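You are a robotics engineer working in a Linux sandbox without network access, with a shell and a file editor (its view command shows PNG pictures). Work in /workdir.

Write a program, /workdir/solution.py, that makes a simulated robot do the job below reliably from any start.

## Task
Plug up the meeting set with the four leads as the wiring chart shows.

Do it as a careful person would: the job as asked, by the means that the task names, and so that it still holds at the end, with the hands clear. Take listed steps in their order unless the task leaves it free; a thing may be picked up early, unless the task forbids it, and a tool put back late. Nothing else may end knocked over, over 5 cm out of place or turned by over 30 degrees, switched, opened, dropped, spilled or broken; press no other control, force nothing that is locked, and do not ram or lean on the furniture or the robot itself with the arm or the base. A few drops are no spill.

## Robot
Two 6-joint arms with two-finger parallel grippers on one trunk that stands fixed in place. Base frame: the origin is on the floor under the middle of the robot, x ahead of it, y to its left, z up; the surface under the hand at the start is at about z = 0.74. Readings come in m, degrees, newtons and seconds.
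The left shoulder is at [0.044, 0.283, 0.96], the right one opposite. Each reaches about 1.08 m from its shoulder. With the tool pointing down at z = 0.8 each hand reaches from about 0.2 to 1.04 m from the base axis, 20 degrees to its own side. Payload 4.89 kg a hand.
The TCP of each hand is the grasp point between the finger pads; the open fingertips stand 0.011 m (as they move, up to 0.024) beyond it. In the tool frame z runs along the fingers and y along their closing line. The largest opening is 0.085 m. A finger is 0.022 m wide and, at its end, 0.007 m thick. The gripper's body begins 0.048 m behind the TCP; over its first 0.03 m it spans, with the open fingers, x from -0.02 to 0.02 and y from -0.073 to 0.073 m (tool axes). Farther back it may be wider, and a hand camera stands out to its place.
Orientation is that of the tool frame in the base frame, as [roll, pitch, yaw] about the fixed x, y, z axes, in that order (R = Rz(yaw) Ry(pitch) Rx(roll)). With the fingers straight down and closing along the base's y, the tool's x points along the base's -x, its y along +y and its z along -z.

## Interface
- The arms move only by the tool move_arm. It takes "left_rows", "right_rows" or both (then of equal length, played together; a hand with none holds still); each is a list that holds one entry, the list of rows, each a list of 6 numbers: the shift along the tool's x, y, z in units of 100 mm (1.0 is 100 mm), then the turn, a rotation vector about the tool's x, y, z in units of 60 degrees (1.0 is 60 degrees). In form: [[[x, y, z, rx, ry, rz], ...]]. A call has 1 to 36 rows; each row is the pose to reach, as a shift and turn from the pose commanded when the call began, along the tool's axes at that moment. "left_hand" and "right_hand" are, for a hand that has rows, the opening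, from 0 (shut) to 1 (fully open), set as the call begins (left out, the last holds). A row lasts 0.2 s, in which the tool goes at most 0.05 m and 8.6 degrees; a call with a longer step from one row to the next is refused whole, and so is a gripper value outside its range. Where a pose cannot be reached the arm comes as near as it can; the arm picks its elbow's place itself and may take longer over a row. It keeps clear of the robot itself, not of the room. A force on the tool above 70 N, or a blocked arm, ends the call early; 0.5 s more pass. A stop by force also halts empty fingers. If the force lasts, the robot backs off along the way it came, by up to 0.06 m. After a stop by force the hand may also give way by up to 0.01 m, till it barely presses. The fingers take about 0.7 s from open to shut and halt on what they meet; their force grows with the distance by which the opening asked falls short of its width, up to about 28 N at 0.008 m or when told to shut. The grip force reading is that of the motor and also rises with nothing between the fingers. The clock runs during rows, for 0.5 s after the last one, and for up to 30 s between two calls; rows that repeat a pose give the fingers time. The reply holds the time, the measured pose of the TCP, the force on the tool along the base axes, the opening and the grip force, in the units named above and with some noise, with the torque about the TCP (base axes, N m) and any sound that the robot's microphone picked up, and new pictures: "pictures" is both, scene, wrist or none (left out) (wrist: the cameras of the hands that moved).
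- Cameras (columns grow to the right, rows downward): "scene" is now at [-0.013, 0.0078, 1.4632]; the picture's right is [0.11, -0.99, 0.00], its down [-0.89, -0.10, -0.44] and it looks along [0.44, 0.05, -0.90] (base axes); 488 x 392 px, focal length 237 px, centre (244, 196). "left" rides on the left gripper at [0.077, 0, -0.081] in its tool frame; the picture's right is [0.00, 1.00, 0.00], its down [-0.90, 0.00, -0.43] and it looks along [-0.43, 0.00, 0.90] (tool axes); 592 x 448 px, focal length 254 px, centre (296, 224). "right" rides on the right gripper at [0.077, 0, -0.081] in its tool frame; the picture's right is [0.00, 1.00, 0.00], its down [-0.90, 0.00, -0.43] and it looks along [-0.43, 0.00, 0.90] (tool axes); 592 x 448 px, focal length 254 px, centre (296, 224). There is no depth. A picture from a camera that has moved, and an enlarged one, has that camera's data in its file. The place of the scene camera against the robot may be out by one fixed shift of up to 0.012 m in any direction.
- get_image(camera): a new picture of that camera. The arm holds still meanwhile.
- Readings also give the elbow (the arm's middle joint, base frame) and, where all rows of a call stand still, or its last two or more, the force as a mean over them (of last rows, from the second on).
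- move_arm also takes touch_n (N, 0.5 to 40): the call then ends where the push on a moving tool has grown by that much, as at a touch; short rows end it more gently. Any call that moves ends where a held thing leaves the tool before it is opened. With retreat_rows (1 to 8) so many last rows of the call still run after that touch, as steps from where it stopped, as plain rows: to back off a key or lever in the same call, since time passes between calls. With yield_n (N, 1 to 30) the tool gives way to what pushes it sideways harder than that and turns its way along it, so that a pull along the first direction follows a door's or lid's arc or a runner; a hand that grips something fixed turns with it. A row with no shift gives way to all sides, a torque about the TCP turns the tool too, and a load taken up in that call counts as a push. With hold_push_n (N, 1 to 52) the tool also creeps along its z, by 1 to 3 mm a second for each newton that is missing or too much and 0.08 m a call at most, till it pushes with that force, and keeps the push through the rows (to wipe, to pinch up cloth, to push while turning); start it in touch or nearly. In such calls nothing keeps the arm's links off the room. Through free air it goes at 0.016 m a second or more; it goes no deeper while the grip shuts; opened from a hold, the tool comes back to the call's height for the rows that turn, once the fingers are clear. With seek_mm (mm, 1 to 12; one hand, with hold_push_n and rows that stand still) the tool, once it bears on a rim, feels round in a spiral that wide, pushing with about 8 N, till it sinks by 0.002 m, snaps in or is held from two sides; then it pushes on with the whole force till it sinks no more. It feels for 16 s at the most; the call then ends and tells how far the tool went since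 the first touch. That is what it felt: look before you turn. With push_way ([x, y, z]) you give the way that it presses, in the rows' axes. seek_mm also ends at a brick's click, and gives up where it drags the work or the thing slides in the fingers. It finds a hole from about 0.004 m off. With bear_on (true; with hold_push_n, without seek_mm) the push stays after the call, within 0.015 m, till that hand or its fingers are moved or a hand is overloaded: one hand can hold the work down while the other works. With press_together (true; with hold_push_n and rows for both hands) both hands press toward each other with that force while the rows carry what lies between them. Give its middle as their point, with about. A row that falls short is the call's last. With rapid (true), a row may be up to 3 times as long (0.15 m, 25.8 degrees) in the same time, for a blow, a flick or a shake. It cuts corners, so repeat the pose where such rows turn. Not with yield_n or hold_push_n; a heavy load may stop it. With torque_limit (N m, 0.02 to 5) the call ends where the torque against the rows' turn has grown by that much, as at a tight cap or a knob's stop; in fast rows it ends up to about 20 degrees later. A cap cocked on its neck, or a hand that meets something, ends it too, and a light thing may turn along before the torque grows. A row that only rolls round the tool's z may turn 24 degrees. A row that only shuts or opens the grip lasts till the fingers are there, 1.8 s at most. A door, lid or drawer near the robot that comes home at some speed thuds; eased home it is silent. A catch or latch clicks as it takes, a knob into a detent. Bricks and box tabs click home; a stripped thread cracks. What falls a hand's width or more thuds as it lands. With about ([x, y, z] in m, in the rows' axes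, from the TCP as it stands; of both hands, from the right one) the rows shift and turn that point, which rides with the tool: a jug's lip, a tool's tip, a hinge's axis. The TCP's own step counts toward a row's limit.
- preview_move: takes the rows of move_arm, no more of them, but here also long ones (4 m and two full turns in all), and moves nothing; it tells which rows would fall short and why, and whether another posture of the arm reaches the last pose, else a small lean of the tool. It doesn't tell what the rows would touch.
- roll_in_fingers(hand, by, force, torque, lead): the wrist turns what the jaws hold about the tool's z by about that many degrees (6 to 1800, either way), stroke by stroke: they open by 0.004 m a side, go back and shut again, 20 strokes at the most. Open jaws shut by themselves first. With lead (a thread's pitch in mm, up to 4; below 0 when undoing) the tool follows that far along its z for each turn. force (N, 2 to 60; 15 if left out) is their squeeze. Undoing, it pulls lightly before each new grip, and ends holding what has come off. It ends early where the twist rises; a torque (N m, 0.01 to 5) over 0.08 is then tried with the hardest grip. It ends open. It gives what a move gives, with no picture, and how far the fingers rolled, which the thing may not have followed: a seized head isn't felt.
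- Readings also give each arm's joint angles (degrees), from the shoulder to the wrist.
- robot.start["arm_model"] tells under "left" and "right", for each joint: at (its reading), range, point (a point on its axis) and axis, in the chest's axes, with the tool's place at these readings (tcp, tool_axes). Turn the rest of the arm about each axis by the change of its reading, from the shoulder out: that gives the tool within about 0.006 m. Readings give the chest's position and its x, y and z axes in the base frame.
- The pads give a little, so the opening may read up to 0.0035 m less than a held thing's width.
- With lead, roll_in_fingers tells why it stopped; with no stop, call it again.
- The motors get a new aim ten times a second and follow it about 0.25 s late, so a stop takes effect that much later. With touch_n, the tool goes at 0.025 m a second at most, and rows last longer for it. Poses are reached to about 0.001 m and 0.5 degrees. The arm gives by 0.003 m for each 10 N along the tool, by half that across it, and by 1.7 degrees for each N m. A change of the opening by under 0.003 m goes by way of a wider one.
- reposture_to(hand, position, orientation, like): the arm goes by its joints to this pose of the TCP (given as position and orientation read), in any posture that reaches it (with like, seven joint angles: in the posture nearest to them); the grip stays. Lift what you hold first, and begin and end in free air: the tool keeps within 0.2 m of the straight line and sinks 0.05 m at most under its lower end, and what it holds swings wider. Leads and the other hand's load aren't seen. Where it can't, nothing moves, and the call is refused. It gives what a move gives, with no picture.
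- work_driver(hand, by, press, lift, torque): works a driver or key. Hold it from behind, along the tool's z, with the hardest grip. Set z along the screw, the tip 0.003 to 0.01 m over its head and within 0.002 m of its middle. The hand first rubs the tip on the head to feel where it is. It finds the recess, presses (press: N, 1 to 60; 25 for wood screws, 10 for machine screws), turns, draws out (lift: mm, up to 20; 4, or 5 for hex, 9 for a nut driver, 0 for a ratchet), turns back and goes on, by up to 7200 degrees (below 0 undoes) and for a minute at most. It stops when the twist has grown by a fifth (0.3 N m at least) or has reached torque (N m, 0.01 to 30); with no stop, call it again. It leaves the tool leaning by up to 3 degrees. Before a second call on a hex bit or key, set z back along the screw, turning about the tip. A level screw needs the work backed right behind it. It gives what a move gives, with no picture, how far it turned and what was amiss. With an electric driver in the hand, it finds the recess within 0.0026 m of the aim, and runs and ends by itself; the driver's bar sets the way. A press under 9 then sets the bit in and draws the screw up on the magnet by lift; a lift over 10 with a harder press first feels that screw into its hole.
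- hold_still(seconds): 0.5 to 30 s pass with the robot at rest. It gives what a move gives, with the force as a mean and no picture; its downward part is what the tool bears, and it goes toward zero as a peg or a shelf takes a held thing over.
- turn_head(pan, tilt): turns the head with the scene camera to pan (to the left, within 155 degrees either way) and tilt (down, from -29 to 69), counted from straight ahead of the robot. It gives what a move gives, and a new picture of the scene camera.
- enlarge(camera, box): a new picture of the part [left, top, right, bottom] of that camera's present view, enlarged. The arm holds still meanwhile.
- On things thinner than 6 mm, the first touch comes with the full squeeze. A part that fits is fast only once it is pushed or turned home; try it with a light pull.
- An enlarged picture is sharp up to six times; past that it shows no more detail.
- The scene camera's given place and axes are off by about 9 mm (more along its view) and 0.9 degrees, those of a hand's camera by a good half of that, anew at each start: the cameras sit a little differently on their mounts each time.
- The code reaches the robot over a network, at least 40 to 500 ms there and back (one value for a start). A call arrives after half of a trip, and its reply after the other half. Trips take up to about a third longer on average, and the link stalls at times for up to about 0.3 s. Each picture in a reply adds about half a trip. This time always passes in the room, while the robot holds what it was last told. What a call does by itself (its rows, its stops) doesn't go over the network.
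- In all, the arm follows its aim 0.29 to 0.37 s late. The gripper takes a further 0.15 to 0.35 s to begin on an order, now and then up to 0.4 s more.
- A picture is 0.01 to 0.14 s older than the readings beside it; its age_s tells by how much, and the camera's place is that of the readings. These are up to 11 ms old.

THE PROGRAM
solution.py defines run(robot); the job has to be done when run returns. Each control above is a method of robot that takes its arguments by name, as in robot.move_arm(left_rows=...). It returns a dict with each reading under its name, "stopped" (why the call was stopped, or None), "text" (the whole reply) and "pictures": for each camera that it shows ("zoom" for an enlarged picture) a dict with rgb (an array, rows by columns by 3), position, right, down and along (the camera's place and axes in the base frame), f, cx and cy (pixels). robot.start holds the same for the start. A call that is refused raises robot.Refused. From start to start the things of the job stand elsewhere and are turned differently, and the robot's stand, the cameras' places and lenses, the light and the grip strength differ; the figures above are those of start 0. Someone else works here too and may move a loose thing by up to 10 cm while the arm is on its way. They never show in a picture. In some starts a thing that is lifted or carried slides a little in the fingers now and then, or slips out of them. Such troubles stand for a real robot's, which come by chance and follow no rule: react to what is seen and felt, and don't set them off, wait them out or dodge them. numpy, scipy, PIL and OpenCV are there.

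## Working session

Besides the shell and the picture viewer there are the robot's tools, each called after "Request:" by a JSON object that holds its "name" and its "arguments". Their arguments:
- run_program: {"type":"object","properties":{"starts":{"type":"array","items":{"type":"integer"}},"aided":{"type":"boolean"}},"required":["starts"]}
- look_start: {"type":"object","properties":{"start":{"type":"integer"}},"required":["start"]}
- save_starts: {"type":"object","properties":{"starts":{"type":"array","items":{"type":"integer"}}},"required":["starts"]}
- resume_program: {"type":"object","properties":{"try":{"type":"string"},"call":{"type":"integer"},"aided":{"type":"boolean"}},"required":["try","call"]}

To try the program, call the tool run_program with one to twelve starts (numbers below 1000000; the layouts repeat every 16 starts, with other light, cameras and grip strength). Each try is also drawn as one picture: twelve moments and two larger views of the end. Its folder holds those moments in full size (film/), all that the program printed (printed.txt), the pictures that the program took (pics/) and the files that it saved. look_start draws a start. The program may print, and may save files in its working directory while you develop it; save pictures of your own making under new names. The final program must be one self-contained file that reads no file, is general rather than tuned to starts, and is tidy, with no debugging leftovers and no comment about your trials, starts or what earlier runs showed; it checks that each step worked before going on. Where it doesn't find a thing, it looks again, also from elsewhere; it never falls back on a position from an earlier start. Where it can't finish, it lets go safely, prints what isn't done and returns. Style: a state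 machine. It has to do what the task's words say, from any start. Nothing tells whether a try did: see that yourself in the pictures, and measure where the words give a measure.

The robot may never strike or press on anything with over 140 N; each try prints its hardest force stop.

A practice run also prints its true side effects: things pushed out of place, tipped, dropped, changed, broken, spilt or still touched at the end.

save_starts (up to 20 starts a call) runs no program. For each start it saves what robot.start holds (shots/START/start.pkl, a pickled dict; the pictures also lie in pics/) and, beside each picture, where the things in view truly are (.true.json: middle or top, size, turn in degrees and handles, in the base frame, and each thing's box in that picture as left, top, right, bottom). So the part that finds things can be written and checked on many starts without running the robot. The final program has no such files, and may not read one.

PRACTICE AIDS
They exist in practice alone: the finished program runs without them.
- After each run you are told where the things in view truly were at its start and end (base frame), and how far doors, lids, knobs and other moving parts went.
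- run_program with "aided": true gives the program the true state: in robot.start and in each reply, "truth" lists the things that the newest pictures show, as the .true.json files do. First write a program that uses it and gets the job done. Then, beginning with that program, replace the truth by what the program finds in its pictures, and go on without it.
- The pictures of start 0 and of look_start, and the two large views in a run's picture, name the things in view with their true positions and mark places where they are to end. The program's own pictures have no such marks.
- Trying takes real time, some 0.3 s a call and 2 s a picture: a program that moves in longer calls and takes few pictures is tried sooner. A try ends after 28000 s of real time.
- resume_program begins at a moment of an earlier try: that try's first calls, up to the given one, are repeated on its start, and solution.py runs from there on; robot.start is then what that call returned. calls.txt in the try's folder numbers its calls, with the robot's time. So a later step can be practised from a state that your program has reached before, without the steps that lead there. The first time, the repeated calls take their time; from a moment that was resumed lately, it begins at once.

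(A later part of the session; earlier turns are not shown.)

View /workdir/dev/m.png

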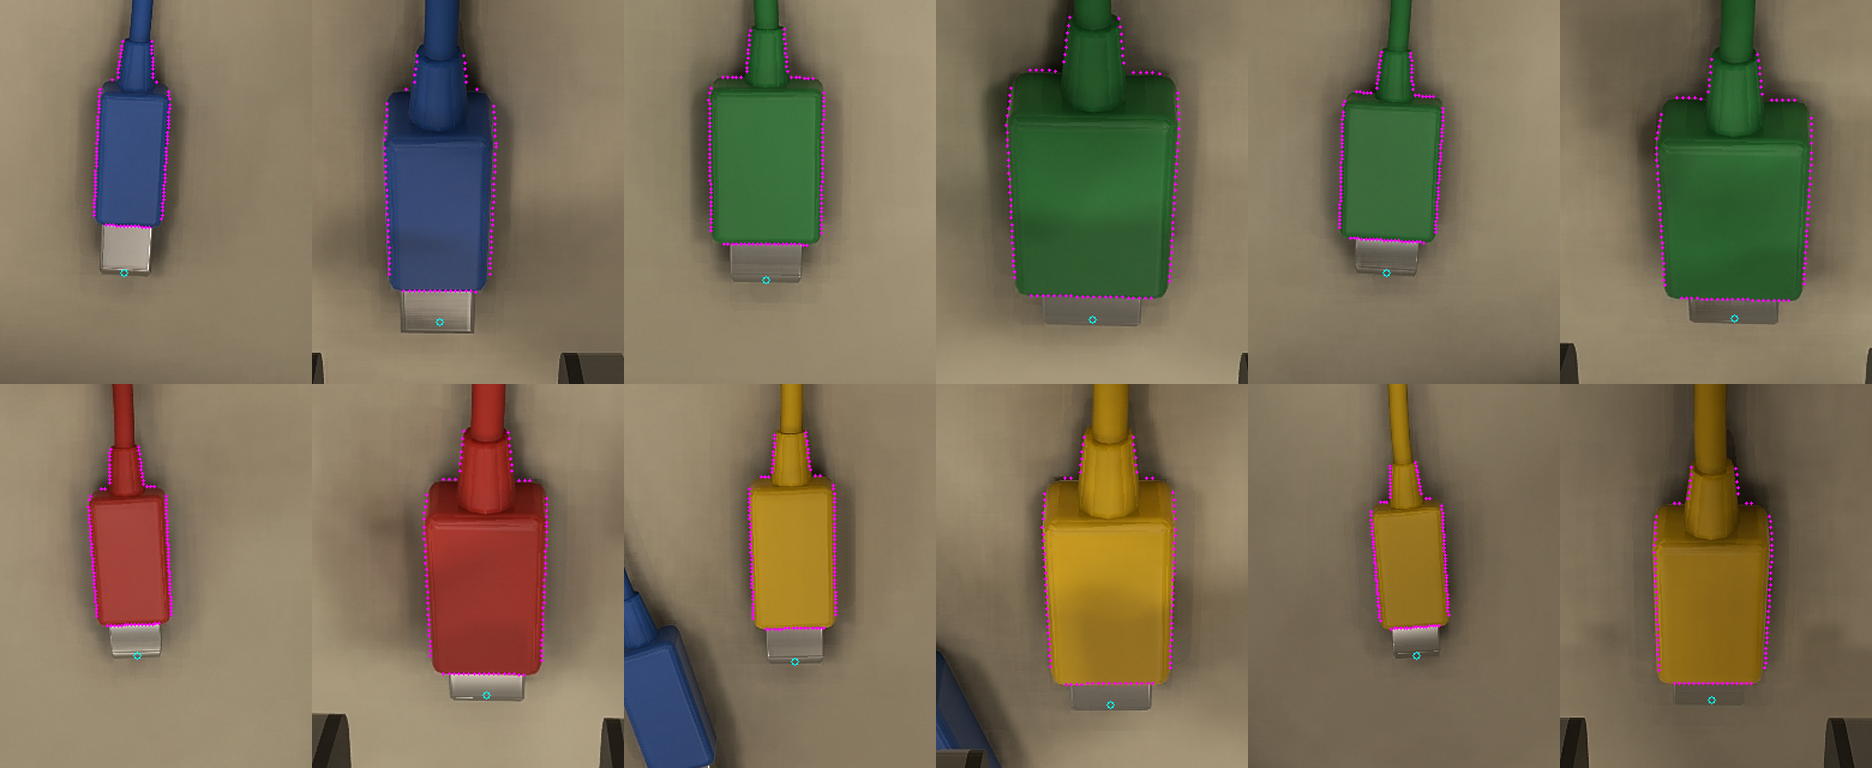

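```bash
cd /workdir && ls -la . src dev && cat build.sh && wc -l src/*.py && cat src/a_head.py src/b_rig.py
```

```text
.:
total 92
drwxr-xr-x  9 agent agent  4096 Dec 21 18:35 .
drwxr-xr-x 22 root  root   4096 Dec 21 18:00 ..
drwxr-xr-x  2 agent agent  4096 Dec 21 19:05 __pycache__
-rwxr-xr-x  1 agent agent   159 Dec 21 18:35 build.sh
drwxr-xr-x  2 agent agent  4096 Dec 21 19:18 dev
drwxr-xr-x  2 agent agent  4096 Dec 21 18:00 pics
drwxr-xr-x 30 agent agent  4096 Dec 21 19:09 runs
drwxr-xr-x 18 agent agent  4096 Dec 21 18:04 shots
-rw-r--r--  1 agent agent 50148 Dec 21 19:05 solution.py
drwxr-xr-x  2 agent agent  4096 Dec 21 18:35 src
drwxr-xr-x  3 agent agent  4096 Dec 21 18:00 start0

dev:
total 1600
drwxr-xr-x 2 agent agent    4096 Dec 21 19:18 .
drwxr-xr-x 9 agent agent    4096 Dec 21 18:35 ..
-rw-r--r-- 1 agent agent    2541 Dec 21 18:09 ba1.py
-rw-r--r-- 1 agent agent    2592 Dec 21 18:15 base.py
-rwxr-xr-x 1 agent agent     128 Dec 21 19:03 brief.sh
-rw-r--r-- 1 agent agent     184 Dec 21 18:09 cal0_left.npy
-rw-r--r-- 1 agent agent    5594 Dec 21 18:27 cals.pkl
-rw-r--r-- 1 agent agent    1274 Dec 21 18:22 collect.py
-rw-r--r-- 1 agent agent    1166 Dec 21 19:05 exp_cap.py
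-rw-r--r-- 1 agent agent     700 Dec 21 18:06 geo.py
-rw-r--r-- 1 agent agent    3858 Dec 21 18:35 hook.py
-rw-r--r-- 1 agent agent    2693 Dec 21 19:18 lib.py
-rw-r--r-- 1 agent agent 1544429 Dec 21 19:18 m.png
-rw-r--r-- 1 agent agent     801 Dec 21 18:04 mont.py
-rw-r--r-- 1 agent agent     538 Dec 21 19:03 surv.py
-rw-r--r-- 1 agent agent     370 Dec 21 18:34 t_chart.py
-rw-r--r-- 1 agent agent     740 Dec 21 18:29 t_col.py
-rw-r--r-- 1 agent agent    1407 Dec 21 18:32 t_dim.py
-rw-r--r-- 1 agent agent    1541 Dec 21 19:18 t_dim2.py
-rw-r--r-- 1 agent agent    1121 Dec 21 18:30 t_find.py
-rw-r--r-- 1 agent agent     490 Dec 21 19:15 t_hand.py
-rw-r--r-- 1 agent agent    1389 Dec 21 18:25 t_row.py

src:
total 64
drwxr-xr-x 2 agent agent  4096 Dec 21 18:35 .
drwxr-xr-x 9 agent agent  4096 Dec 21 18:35 ..
-rw-r--r-- 1 agent agent  6026 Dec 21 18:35 a_head.py
-rw-r--r-- 1 agent agent  6644 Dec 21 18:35 b_rig.py
-rw-r--r-- 1 agent agent  5066 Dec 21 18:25 c_set.py
-rw-r--r-- 1 agent agent 11520 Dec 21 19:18 d_plugs.py
-rw-r--r-- 1 agent agent  1761 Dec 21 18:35 e_chart.py
-rw-r--r-- 1 agent agent  3728 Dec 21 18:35 f_plan.py
-rw-r--r-- 1 agent agent 11631 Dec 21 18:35 g_job.py
#!/bin/bash
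cd /workdir
cat src/*.py > solution.py
for f in "$@"; do cat dev/$f.py >> solution.py; done
python3 -m py_compile solution.py && wc -l solution.py
  169 src/a_head.py
  139 src/b_rig.py
   99 src/c_set.py
  219 src/d_plugs.py
   30 src/e_chart.py
   83 src/f_plan.py
  257 src/g_job.py
  996 total
"""Plug up the meeting set: four leads, eight sockets, as the wiring chart shows.

Lengths are in metres and angles in degrees unless a name says otherwise.
"""
import itertools
from collections import Counter
from dataclasses import dataclass, replace
from enum import Enum, auto

import cv2
import numpy as np
from scipy import ndimage
from scipy.optimize import least_squares
from scipy.spatial.transform import Rotation

# ---------------------------------------------------------------- the robot

HANDS = ("left", "right")
SIDE = {"left": 1.0, "right": -1.0}
UP = np.array([0.0, 0.0, 1.0])
FULL_OPENING = 0.085
FINGER_REACH = 0.0245          # from the TCP to the ends of nearly shut fingers
FINGER_HALF_WIDTH = 0.011
WRIST_BEHIND = 0.242           # from the TCP back to the middle of the wrist
CAMERA_ON_TOOL = np.array([0.077, 0.0, -0.081])
CAMERA_AXES_ON_TOOL = np.array([[0.0, -0.9027, -0.4303], [1.0, 0.0, 0.0], [0.0, -0.4303, 0.9027]])
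NOMINAL_TABLE = 0.74

# ---------------------------------------------------------------- the meeting set

SOCKET_HEIGHT = 0.032          # above the table
# Along the row of devices from the middle of the hub, from left to right.
SOCKET_PLACES = np.array([0.275, 0.170, 0.072, 0.024, -0.024, -0.072, -0.155, -0.267])
SOCKET_NAMES = ("network box", "speaker", "hub port 1", "hub port 2", "hub port 3", "hub port 4",
                "camera", "screen")
COLOURS = ("blue", "yellow", "red", "green")


class Trouble(Exception):
    """A step did not work."""


class OutOfReach(Trouble):
    """The arm fell short of a pose."""


# ---------------------------------------------------------------- geometry

def turn(axis, degrees):
    return Rotation.from_euler(axis, degrees, degrees=True).as_matrix()


def wrap(degrees):
    return (degrees + 180.0) % 360.0 - 180.0


def heading(degrees):
    return np.array([np.cos(np.radians(degrees)), np.sin(np.radians(degrees)), 0.0])


TOOL_DOWN = np.diag([-1.0, 1.0, -1.0])


@dataclass(frozen=True)
class Pose:
    """A pose of the tool. At yaw 0 its camera is on the robot's side and looks ahead; a lean
    takes the wrist back toward that side; a roll tips the closing line out of the level."""
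    place: np.ndarray
    yaw: float = 0.0
    lean: float = 0.0
    roll: float = 0.0

    @property
    def axes(self):
        return turn("z", self.yaw) @ turn("x", self.roll) @ turn("y", -self.lean) @ TOOL_DOWN

    @property
    def angles(self):
        return np.array([self.yaw, self.lean, self.roll])

    def shifted(self, by):
        return replace(self, place=self.place + by)

    def at_height(self, z):
        return replace(self, place=np.array([self.place[0], self.place[1], z]))

    def toward(self, other, share):
        return Pose(self.place + share * (other.place - self.place),
                    *(self.angles + share * (other.angles - self.angles)))

    @staticmethod
    def from_axes(place, axes, near_yaw):
        yaw, roll, pitch = Rotation.from_matrix(axes @ TOOL_DOWN).as_euler("ZXY", degrees=True)
        return Pose(np.array(place, float), near_yaw + wrap(yaw - near_yaw), -pitch, roll)


class View:
    """A picture with its camera. `fault` is the camera's error in its own axes: shift (3),
    turn in radians (3) and share of the focal length."""

    def __init__(self, picture, fault=np.zeros(7)):
        self.picture = picture
        self.rgb = np.asarray(picture["rgb"])
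        left, _, right = np.linalg.svd(np.stack([picture[k] for k in ("right", "down", "along")], 1))
        axes = left @ right
        self.place = np.asarray(picture["position"]) + axes @ fault[:3]
        self.axes = axes @ Rotation.from_rotvec(fault[3:6]).as_matrix()
        self.focal = picture["f"] * (1.0 + fault[6])
        self.centre = np.array([picture["cx"], picture["cy"]], float)
        self.size = np.array(self.rgb.shape[1::-1])

    def project(self, points):
        local = (np.asarray(points) - self.place) @ self.axes
        return self.centre + self.focal * local[..., :2] / np.maximum(local[..., 2:], 1e-4)

    def ray(self, pixels):
        flat = (np.asarray(pixels, float) - self.centre) / self.focal
        return np.concatenate([flat, np.ones_like(flat[..., :1])], -1) @ self.axes.T

    def on_level(self, pixels, z):
        ray = self.ray(pixels)
        return self.place + ray * (z - self.place[2]) / ray[..., 2:]

    def shows(self, pixels, margin=0.0):
        return np.all((pixels >= margin) & (pixels <= self.size - margin), axis=-1)

    def sample(self, image, pixels):
        """The values of an image of this view at a two-dimensional array of pixel places."""
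        grid = np.clip(pixels - 0.5, -1e4, 1e4).astype(np.float32)
        return cv2.remap(image, grid[..., 0], grid[..., 1], cv2.INTER_LINEAR, borderMode=cv2.BORDER_REPLICATE)

    def box_round(self, points, most_zoom=6.0):
        """The box, of the picture's own shape, to enlarge so that it holds these points."""
        pixels = self.project(points).reshape(-1, 2)
        low, high = pixels.min(0), pixels.max(0)
        half = self.size / 2 * np.clip(((high - low) / self.size).max(), 1 / most_zoom, 1.0)
        middle = np.clip((low + high) / 2, half, self.size - half)
        return [float(v) for v in (*(middle - half), *(middle + half))]


def box_corners(low, high):
    return np.array(list(itertools.product(*zip(low, high))), float)


@dataclass(frozen=True)
class Row:
    """The frame of the devices: the origin is on the hub's face amid its sockets, x runs into
    the faces and y to the left."""
    origin: np.ndarray
    yaw: float

    @property
    def axes(self):
        return turn("z", self.yaw)

    @property
    def table(self):
        return self.origin[2] - SOCKET_HEIGHT

    def to_base(self, local):
        return self.origin + np.asarray(local, float) @ self.axes.T

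    def to_local(self, points):
        return (np.asarray(points) - self.origin) @ self.axes

    def sockets(self):
        return self.to_base(np.outer(SOCKET_PLACES, [0.0, 1.0, 0.0]))


# ---------------------------------------------------------------- arms and cameras

class Rig:
    """The robot's controls, in poses of the base frame."""
    MOST_ROWS = 36

    def __init__(self, robot):
        self.robot = robot
        self.reading = robot.start
        self.yaw = dict.fromkeys(HANDS, 0.0)
        self.fault = {camera: np.zeros(7) for camera in (*HANDS, "scene")}
        self.latest = {}
        self.heard = ""

    def pose(self, hand):
        axes = Rotation.from_euler("xyz", self.reading[hand + "_orientation"], degrees=True).as_matrix()
        return Pose.from_axes(self.reading[hand + "_position"], axes, self.yaw[hand])

    def opening(self, hand):
        return self.reading[hand + "_gripper_width"]

    def force(self, hand):
        return np.array(self.reading.get(hand + "_mean force", self.reading[hand + "_ft_force"]), float)

    @staticmethod
    def _row(start, pose):
        shift = start.axes.T @ (pose.place - start.place)
        twist = Rotation.from_matrix(start.axes.T @ pose.axes).as_rotvec(degrees=True)
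        return [float(v) for v in (*shift * 10.0, *twist / 60.0)]

    def stretch(self, hand, pose):
        """The level way from an arm's upright first axis to its wrist."""
        axis = self.robot.start["arm_model"][hand]["point"][0]
        return (pose.place - WRIST_BEHIND * pose.axes[:, 2] - axis) * [1.0, 1.0, 0.0]

    def _steps(self, hand, start, poses, stride, swing=8.0):
        """Short steps through the poses that keep the wrist away from the arm's own axis."""
        steps = []
        for goal in poses:
            count = int(max(1, np.ceil(np.linalg.norm(goal.place - start.place) / stride),
                            np.ceil(np.abs(goal.angles - start.angles).sum() / swing)))
            least = min(0.33, *(np.linalg.norm(self.stretch(hand, end)) for end in (start, goal)))
            for k in range(1, count + 1):
                step = start.toward(goal, k / count)
                way = self.stretch(hand, step)
                steps.append(step.shifted(way * max(0.0, least / np.linalg.norm(way) - 1.0)))
            start = goal
        return steps

    def _call(self, **arguments):
        try:
            self.reading = self.robot.move_arm(**arguments)
        except self.robot.Refused as refusal:
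            raise Trouble(f"a move was refused: {refusal}") from refusal
        self.latest.update(self.reading.get("pictures") or {})
        self.heard += " ".join(line for line in self.reading["text"].splitlines() if line.startswith("heard"))

    def move(self, paths, stride=0.04, rest=1, opening=None, look=False, touch=None):
        """Lead each hand in `paths` through its poses. Tells whether a touch ended the move."""
        steps = {hand: self._steps(hand, self.pose(hand), poses, stride) for hand, poses in paths.items()}
        count = max(map(len, steps.values())) + rest
        steps = {hand: poses + poses[-1:] * (count - len(poses)) for hand, poses in steps.items()}
        per_call = int(np.ceil(count / np.ceil(count / 20)))
        if count <= self.MOST_ROWS and all(np.ptp([p.yaw for p in poses]) < 150 for poses in steps.values()):
            per_call = count
        for first in range(0, count, per_call):
            arguments = {}
            for hand, poses in steps.items():
                start = self.pose(hand)
                part = poses[first:first + per_call]
                part = self._steps(hand, start, part[:1], 0.048, 8.5) + part[1:]
                arguments[hand + "_rows"] = [self._row(start, pose) for pose in part]
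                if opening and hand in opening:
                    arguments[hand + "_hand"] = float(np.clip(opening[hand] / FULL_OPENING, 0.0, 1.0))
            longest = max(len(arguments[hand + "_rows"]) for hand in steps)
            for hand in steps:
                rows = arguments[hand + "_rows"]
                arguments[hand + "_rows"] = [rows + rows[-1:] * (longest - len(rows))]
            if look and first + per_call >= count:
                arguments["pictures"] = "wrist"
            if touch:
                arguments["touch_n"] = touch
            self._call(**arguments)
            for hand, poses in steps.items():
                self.yaw[hand] = poses[min(first + per_call // 2, count - 1)].yaw
                self.yaw[hand] = self.pose(hand).yaw
            stopped = self.reading["stopped"]
            if stopped and touch and "as was asked" in stopped:
                return True
            if "out of reach" in self.reading["text"]:
                raise OutOfReach("the arm fell short")
            if stopped:
                raise Trouble(stopped)
        return False

    def go(self, hand, *poses, opening=None, **options):
        return self.move({hand: list(poses)}, opening=None if opening is None else {hand: opening}, **options)

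    def settle(self, hand, pose, within=0.0006, tries=3):
        """Take out what the arm stays short of a pose."""
        for _ in range(tries):
            if np.linalg.norm(self.pose(hand).place - pose.place) <= within:
                return
            self.go(hand, pose, rest=1)

    def reaches(self, hand, poses):
        start = self.pose(hand)
        steps = self._steps(hand, start, poses, 0.12, 45.0)
        try:
            reply = self.robot.preview_move(**{hand + "_rows": [[self._row(start, pose) for pose in steps]]})
        except self.robot.Refused:
            return False
        return "fall short" not in reply["text"]

    def view(self, camera):
        """The picture that the last looking move or head turn brought."""
        return View(self.latest[camera], self.fault[camera])

    def look(self, camera):
        self.latest.update(self.robot.get_image(camera=camera)["pictures"])
        return self.view(camera)

    def turn_head(self, pan, tilt):
        self.reading = self.robot.turn_head(pan=pan, tilt=tilt)
        self.latest.update(self.reading["pictures"])

    def enlarge(self, camera, points, most_zoom=6.0):
        """An enlarged picture of these points of the base frame."""
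        if camera == "scene":
            whole = self.view(camera)
        else:
            pose = self.pose(camera)
            right, down, along = (pose.axes @ CAMERA_AXES_ON_TOOL).T
            whole = View({**self.robot.start["pictures"][camera], "right": right, "down": down, "along": along,
                          "position": pose.place + pose.axes @ CAMERA_ON_TOOL}, self.fault[camera])
        reply = self.robot.enlarge(camera=camera, box=whole.box_round(points, most_zoom))
        return View(reply["pictures"]["zoom"], self.fault[camera])
```

```bash
cd /workdir && cat src/c_set.py src/d_plugs.py
```

```text
# ---------------------------------------------------------------- seeing the devices

def level_grid(low, high, z, step):
    """Points of a level plane; the array's rows run along x and its columns along y."""
    x, y = np.meshgrid(np.arange(low[0], high[0], step), np.arange(low[1], high[1], step), indexing="ij")
    return np.stack([x, y, np.full_like(x, z)], -1)


def grey_of(view):
    return view.rgb.astype(np.float32).mean(2)


def find_row(view, low, high, height, yaws):
    """The row of devices whose hub lies between `low` and `high`, found by the pattern of
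    its eight dark sockets, or None."""
    step, spare = 0.001, np.array([0.10, 0.31])
    corner = np.asarray(low) - spare
    best, best_score = None, 0.0
    for z in height + np.array([-0.012, -0.006, 0.0, 0.006, 0.012]):
        grid = level_grid(corner, np.asarray(high) + spare, z, step)
        pixels = view.project(grid)
        level = cv2.blur(view.sample(grey_of(view), pixels), (5, 2))
        flanks = [np.roll(level, shift, (0, 1)) for shift in ((0, 13), (0, -13), (11, 0), (11, 8), (11, -8))]
        around = np.min(flanks, 0)
        middle = np.maximum(np.roll(level, 2, 1), np.roll(level, -2, 1))
        dash = np.clip((around - middle) / (around + 15.0), 0.0, 0.4) * view.shows(pixels)
        dash = cv2.blur(cv2.dilate(dash.astype(np.float32), np.ones((4, 5), np.uint8)), (3, 3))
        edge, count = np.round(spare / step).astype(int), np.round((np.asarray(high) - low) / step).astype(int)
        for yaw in yaws:
            starts = edge + np.round(np.outer(SOCKET_PLACES, heading(yaw + 90.0)[:2]) / step).astype(int)
            each = np.stack([dash[i:i + count[0], j:j + count[1]] for i, j in starts])
            score = np.sqrt(each).mean(0)
            i, j = np.unravel_index(score.argmax(), score.shape)
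            if score[i, j] > best_score and np.sum(each[:, i, j] > 0.08) >= 7:
                best_score = score[i, j]
                best = Row(view.on_level(pixels[edge[0] + i, edge[1] + j], height), float(yaw))
    return best if best_score > 0.38 else None


def measure_socket(view, row, near, half_width=0.021, half_height=0.014):
    """The middle of the dark opening near a point of the devices' faces and its width and
    height, or None."""
    step = 0.00025
    y, z = np.meshgrid(np.arange(-half_width, half_width, step), np.arange(-half_height, half_height, step))
    patch = near + np.stack([np.zeros_like(y), y, z], -1) @ row.axes.T
    pixels = view.project(patch)
    sight = row.axes.T @ (near - view.place)
    if sight[0] < 0.4 * np.linalg.norm(sight) or not view.shows(view.project(near), 12):
        return None
    face = cv2.GaussianBlur(view.sample(grey_of(view), pixels), (0, 0), 1.0)
    light = cv2.morphologyEx(face, cv2.MORPH_CLOSE, np.ones((45, 75), np.uint8))
    shade = face / (light + 1.0)
    darkest = np.percentile(shade, 2.5)
    if darkest > 0.7:
        return None
    count, labels, stats, _ = cv2.connectedComponentsWithStats((shade < (darkest + 0.92) / 2).astype(np.uint8))
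    found = []
    for label in range(1, count):
        left, top, wide, high, area = stats[label]
        inside = left > 0 and top > 0 and left + wide < y.shape[1] and top + high < y.shape[0]
        if inside and 0.0095 < wide * step < 0.019 and 0.0035 < high * step < 0.012 and area > 0.72 * wide * high:
            blob = labels == label
            found.append((patch[blob].mean(0), np.sqrt(12.0) * np.array([y[blob].std(), z[blob].std()])))
    return min(found, key=lambda item: np.linalg.norm(item[0] - near), default=None)


FAULT_SPREAD = np.array([0.006, 0.006, 0.006, 0.012, 0.012, 0.012, 0.01])


def calibrate(pictures, row):
    """A hand camera's error and the row's true frame, from pictures of the sockets taken from
    several sides. Gives None if the pictures do not agree on them."""
    fault = np.zeros(7)
    for sweep in range(3):
        sightings = []
        for picture in pictures:
            view = View(picture, fault)
            found = {k: measure_socket(view, row, place) for k, place in enumerate(row.sockets())}
            found = {k: item[0] for k, item in found.items() if item}
            if len(found) >= 2:
                sightings.append((picture, list(found), view.project(list(found.values()))))
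        if len(sightings) < 4:
            return None

        def misses(values):
            sockets = Row(values[7:10], values[10]).sockets()
            errors = [(View(picture, values[:7]).project(sockets[ks]) - pixels).ravel() / 0.25
                      for picture, ks, pixels in sightings]
            return np.concatenate([*errors, values[:7] / FAULT_SPREAD])

        fit = least_squares(misses, [*fault, *row.origin, row.yaw], loss="soft_l1" if sweep == 0 else "cauchy",
                            x_scale=[*FAULT_SPREAD, 0.005, 0.005, 0.005, 1.0])
        fault, row = fit.x[:7], Row(fit.x[7:10], float(fit.x[10]))
    agreeing = np.abs(fit.fun[:-7]) < 2.5
    if agreeing.sum() < 44 or agreeing.mean() < 0.8:
        return None
    return fault, row


# ---------------------------------------------------------------- seeing the leads

BODY_LENGTH = 0.030
BODY_ROUNDING = 0.002
BOOT_LENGTH = 0.010
BOOT_RADII = (0.004, 0.003)
CABLE_RADIUS = 0.0024
CABLE_LENGTH = 0.33
# Width and height of a plug's coloured body, and the length of its metal tip.
PLUG_SIZES = {"blue": (0.015, 0.013, 0.013), "yellow": (0.017, 0.011, 0.009),
              "red": (0.017, 0.011, 0.009), "green": (0.021, 0.012, 0.009)}


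@dataclass(frozen=True)
class Plug:
    """A plug: the middle of its body, and its axes (to the tip, across the broad side, up)."""
    colour: str
    place: np.ndarray
    axes: np.ndarray

    @property
    def half(self):
        return np.array([BODY_LENGTH, *PLUG_SIZES[self.colour][:2]]) / 2

    @property
    def width(self):
        return PLUG_SIZES[self.colour][0]

    @property
    def nose(self):
        """From the middle of the body to the end of the tip."""
        return BODY_LENGTH / 2 + PLUG_SIZES[self.colour][2]

    @property
    def angles(self):
        """Heading, dip of the tip, and roll."""
        yaw, dip, roll = Rotation.from_matrix(self.axes).as_euler("ZYX", degrees=True)
        return np.array([yaw, dip, wrap(2 * roll) / 2])

    def to_base(self, local):
        return self.place + np.asarray(local, float) @ self.axes.T

    def along(self, distance):
        return self.place + distance * self.axes[:, 0]

    def changed(self, by):
        """Shifted and turned (in radians) in its own axes."""
        return Plug(self.colour, self.to_base(by[:3]), self.axes @ Rotation.from_rotvec(by[3:]).as_matrix())

    def change_to(self, other):
        return np.concatenate([(other.place - self.place) @ self.axes,
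                               Rotation.from_matrix(self.axes.T @ other.axes).as_rotvec()])

    def carried(self, start, end):
        """Where it is once the tool that holds it has gone from one pose to another."""
        swing = end.axes @ start.axes.T
        return Plug(self.colour, end.place + swing @ (self.place - start.place), swing @ self.axes)

    def surroundings(self, reach):
        return self.place + box_corners(-np.full(3, reach), np.full(3, reach))


def tint_of(view, colour):
    """How much each pixel has a lead's colour: about 1 on the lead and 0 on grey things."""
    rgb = cv2.GaussianBlur(view.rgb.astype(np.float32), (0, 0), 0.7)
    pale = rgb.min(2)
    r, g, b = np.moveaxis(rgb / (np.median(rgb[pale >= np.percentile(pale, 70)], 0) + 1.0), 2, 0)
    excess = {"blue": np.minimum(b - g, b - r) / 0.42,
              "yellow": (np.minimum(r, g) - b - 0.7 * np.maximum(g - r, 0) - 0.09) / 0.46,
              "red": np.minimum(r - g, r - b) / 0.54,
              "green": np.minimum(g - r, 1.4 * (g - b)) / 0.48}[colour]
    return np.clip(excess / (np.maximum(np.maximum(r, g), b) + 0.1), 0.0, 1.0).astype(np.float32)


def distance_to_segment(points, start, end):
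    span = end - start
    share = np.clip((points - start) @ span / max(span @ span, 1e-12), 0.0, 1.0)
    return np.linalg.norm(points - start - share[..., None] * span, axis=-1)


def rings(*pairs):
    """Points on circles about a plug's axis, each given by its place along it and its radius."""
    angles = np.linspace(0.0, 2 * np.pi, 20, endpoint=False)
    return np.array([[x, radius * np.cos(a), radius * np.sin(a)] for x, radius in pairs for a in angles])


def rim_of(plug, view, corners, rounding):
    """The outline in a view of a rounded convex part of a plug, in the plug's axes: points a
    millimetre apart, their outward directions, and a test for points that it hides or backs."""
    hull = corners[cv2.convexHull(view.project(plug.to_base(corners)).astype(np.float32), returnPoints=False)[:, 0]]
    eye = (view.place - plug.place) @ plug.axes
    spans = np.roll(hull, -1, 0) - hull
    normals = np.cross(hull - eye, spans)
    lengths = np.linalg.norm(normals, axis=1)
    normals *= (np.sign(normals @ (eye - corners.mean(0))) / lengths)[:, None]
    way = np.concatenate([[0.0], np.cumsum(lengths)]) / np.linalg.norm(eye)
    side, share = np.divmod(np.interp(np.arange(0.0004, way[-1], 0.0008), way, np.arange(len(way))), 1.0)
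    side = side.astype(int)
    points = hull[side] + share[:, None] * spans[side] + rounding * normals[side]
    return points, normals[side], lambda others: np.all((others - eye) @ normals.T < rounding + 0.0005, axis=1)


def outline_of(plug, view, held):
    """Points of a plug's body and boot, in its own axes, that make its outline in a view, and
    for each the picture's step for a metre outward. Held, its sides do not count."""
    rear = -BODY_LENGTH / 2
    body, body_out, in_body = rim_of(plug, view, box_corners(BODY_ROUNDING - plug.half, plug.half - BODY_ROUNDING),
                                     BODY_ROUNDING)
    boot, boot_out, in_boot = rim_of(plug, view, rings((rear, BOOT_RADII[0]), (rear - BOOT_LENGTH, BOOT_RADII[1])), 0.0)
    *_, in_cable = rim_of(plug, view, rings((rear - BOOT_LENGTH, CABLE_RADIUS), (rear - 0.03, 0.005)), 0.0)
    on_body = ~in_boot(body) & ~in_cable(body) & ~(held & (np.abs(body[:, 0]) < 0.0128))
    on_boot = ~in_body(boot) & ~in_cable(boot)
    points = np.concatenate([body[on_body], boot[on_boot]])
    outward = np.concatenate([body_out[on_body], boot_out[on_boot]])
    return points, (view.project(plug.to_base(points + 0.001 * outward)) - view.project(plug.to_base(points))) / 0.001


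def edges_of(plug, view, tint, reach, held):
    """The outline's points at which the colour ends within `reach`, their outward steps, the
    pixels where it ends, and the number of points tried."""
    points, steps = outline_of(plug, view, held)
    pixels = view.project(plug.to_base(points))
    offsets = np.linspace(-reach, reach, 41)
    profiles = view.sample(tint, pixels[:, None] + offsets[:, None] * steps[:, None])
    level = np.maximum(0.5 * (profiles.max(1) + profiles.min(1)), 0.25)
    falls = (profiles[:, :-1] >= level[:, None]) & (profiles[:, 1:] < level[:, None])
    nearest = np.where(falls, np.abs(offsets[:-1]), np.inf).argmin(1)
    each = np.arange(len(points))
    found = falls[each, nearest] & (np.ptp(profiles, axis=1) > 0.3) & view.shows(pixels, 3)
    inner, outer = profiles[each, nearest], profiles[each, nearest + 1]
    offset = offsets[nearest] + (offsets[1] - offsets[0]) * (inner - level) / np.maximum(inner - outer, 1e-6)
    return points[found], steps[found], (pixels + offset[:, None] * steps)[found], len(points)


def fit_plug(views, guess, spread, starts=(), held=False):
    """The pose at which a plug's outline lies best on its colour's edge in all these views, and
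    the least share of outline that does so in a view. `spread` tells how far it may be from the
    guess: three shifts and three turns in its own axes."""
    spread = np.concatenate([spread[:3], np.radians(spread[3:])])
    tints = [tint_of(view, guess.colour) for view in views]

    def gaps(plug, view, points, steps, pixels, _):
        return np.sum((view.project(plug.to_base(points)) - pixels) * steps, 1) / np.sum(steps ** 2, 1)

    def misses(change, edges, scale):
        plug = guess.changed(change)
        off = np.concatenate([gaps(plug, view, *edge) for view, edge in zip(views, edges)]) / scale
        return np.concatenate([np.sign(off) * np.sqrt(np.log1p(off ** 2)), change / spread])

    def fitted(plug):
        for reach in (0.005, 0.004, 0.003, 0.002, 0.0012, 0.0012):
            edges = [edges_of(plug, view, tint, reach, held) for view, tint in zip(views, tints)]
            plug = guess.changed(least_squares(misses, guess.change_to(plug), x_scale=spread, max_nfev=6,
                                               args=(edges, reach / 5)).x)
        shares = [np.exp(-(gaps(plug, view, *edge) / 0.0006) ** 2).sum() / edge[3] for view, edge in zip(views, edges)]
        return plug, min(shares)

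    return max(map(fitted, starts or [guess]), key=lambda result: result[1])


class TableMap:
    """The leads' colours on the table before the devices, seen from above in the row's frame."""
    STEP = 0.001

    def __init__(self, views, row, low=(-0.36, -0.42), high=(0.02, 0.42)):
        self.views, self.row, self.low = views, row, np.array(low)
        self.points = row.to_base(level_grid(low, high, 0.007 - SOCKET_HEIGHT, self.STEP))
        self.tints = {colour: np.zeros(self.points.shape[:2], np.float32) for colour in COLOURS}
        best = np.zeros(self.points.shape[:2])
        for view in views:
            pixels = view.project(self.points)
            margin = np.minimum(pixels, view.size - pixels).min(-1)
            for colour, tint in self.tints.items():
                tint[margin > best] = view.sample(tint_of(view, colour), pixels)[margin > best]
            best = np.maximum(best, margin)

    def at(self, image, points):
        cells = (self.row.to_local(points)[..., :2] - self.low) / self.STEP
        return ndimage.map_coordinates(image, np.moveaxis(cells, -1, 0), order=1, mode="constant")

    def cover(self, points, colours=COLOURS):
        """The share of these points that leads of these colours lie on."""
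        return float(np.mean(np.max([self.at(self.tints[colour], points) for colour in colours], 0) > 0.45))

    def plugs(self, colour, besides):
        """What looks like a plug of this colour, the likeliest first, besides the known ones."""
        known = [view.on_level(view.project(plug.place), self.points[0, 0, 2])
                 for plug in besides if plug.colour == colour for view in self.views]
        tint = self.tints[colour]
        width = PLUG_SIZES[colour][0]
        thick = cv2.distanceTransform((tint > 0.45).astype(np.uint8), cv2.DIST_L2, 5) * self.STEP
        labels, count = ndimage.label(thick > 0.0046)
        broad = cv2.dilate((thick > 0.017).astype(np.uint8), np.ones((61, 61), np.uint8)) > 0
        grid = lambda along, across: np.array(list(itertools.product(along, across, [0.0])))
        body = grid(np.linspace(-0.013, 0.013, 7), np.linspace(0.002 - width / 2, width / 2 - 0.002, 4))
        boot = grid(np.linspace(-0.028, -0.020, 4), [-0.001, 0.001])
        beside = grid(np.linspace(-0.012, 0.012, 5), [-0.005 - width / 2, 0.005 + width / 2])
        shoulders = grid([-0.021, -0.024], [-0.008, 0.008])
        ahead = grid([0.020, 0.023, 0.026], [-0.005, 0.0, 0.005])
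        yaws = np.arange(0.0, 360.0, 7.5)
        turns = np.array([turn("z", yaw) for yaw in yaws])
        found = []
        for label in range(1, count + 1):
            core = (labels == label) & ~broad
            if core.sum() < 12:
                continue
            middles = self.points[core][::max(2, core.sum() // 100)]
            mean = lambda part: self.at(tint, middles[:, None, None] + np.einsum("yij,pj->ypi", turns, part)).mean(-1)
            score = mean(body) + 0.4 * mean(boot) - 0.6 * mean(beside) - 0.3 * mean(shoulders) - 0.5 * mean(ahead)
            for _ in range(2):
                i, k = np.unravel_index(score.argmax(), score.shape)
                if score[i, k] > 0.62 and all(np.linalg.norm(middles[i] - place) > 0.02 for place in known):
                    place = np.array([*middles[i, :2], self.row.table + PLUG_SIZES[colour][1] / 2])
                    found.append((score[i, k], Plug(colour, place, turns[k])))
                ends = middles[i] + np.outer([-0.025, 0.015], turns[k][:, 0])
                score[distance_to_segment(middles, *ends) < 0.011] = 0.0
        return [plug for _, plug in sorted(found, key=lambda item: -item[0])]
```

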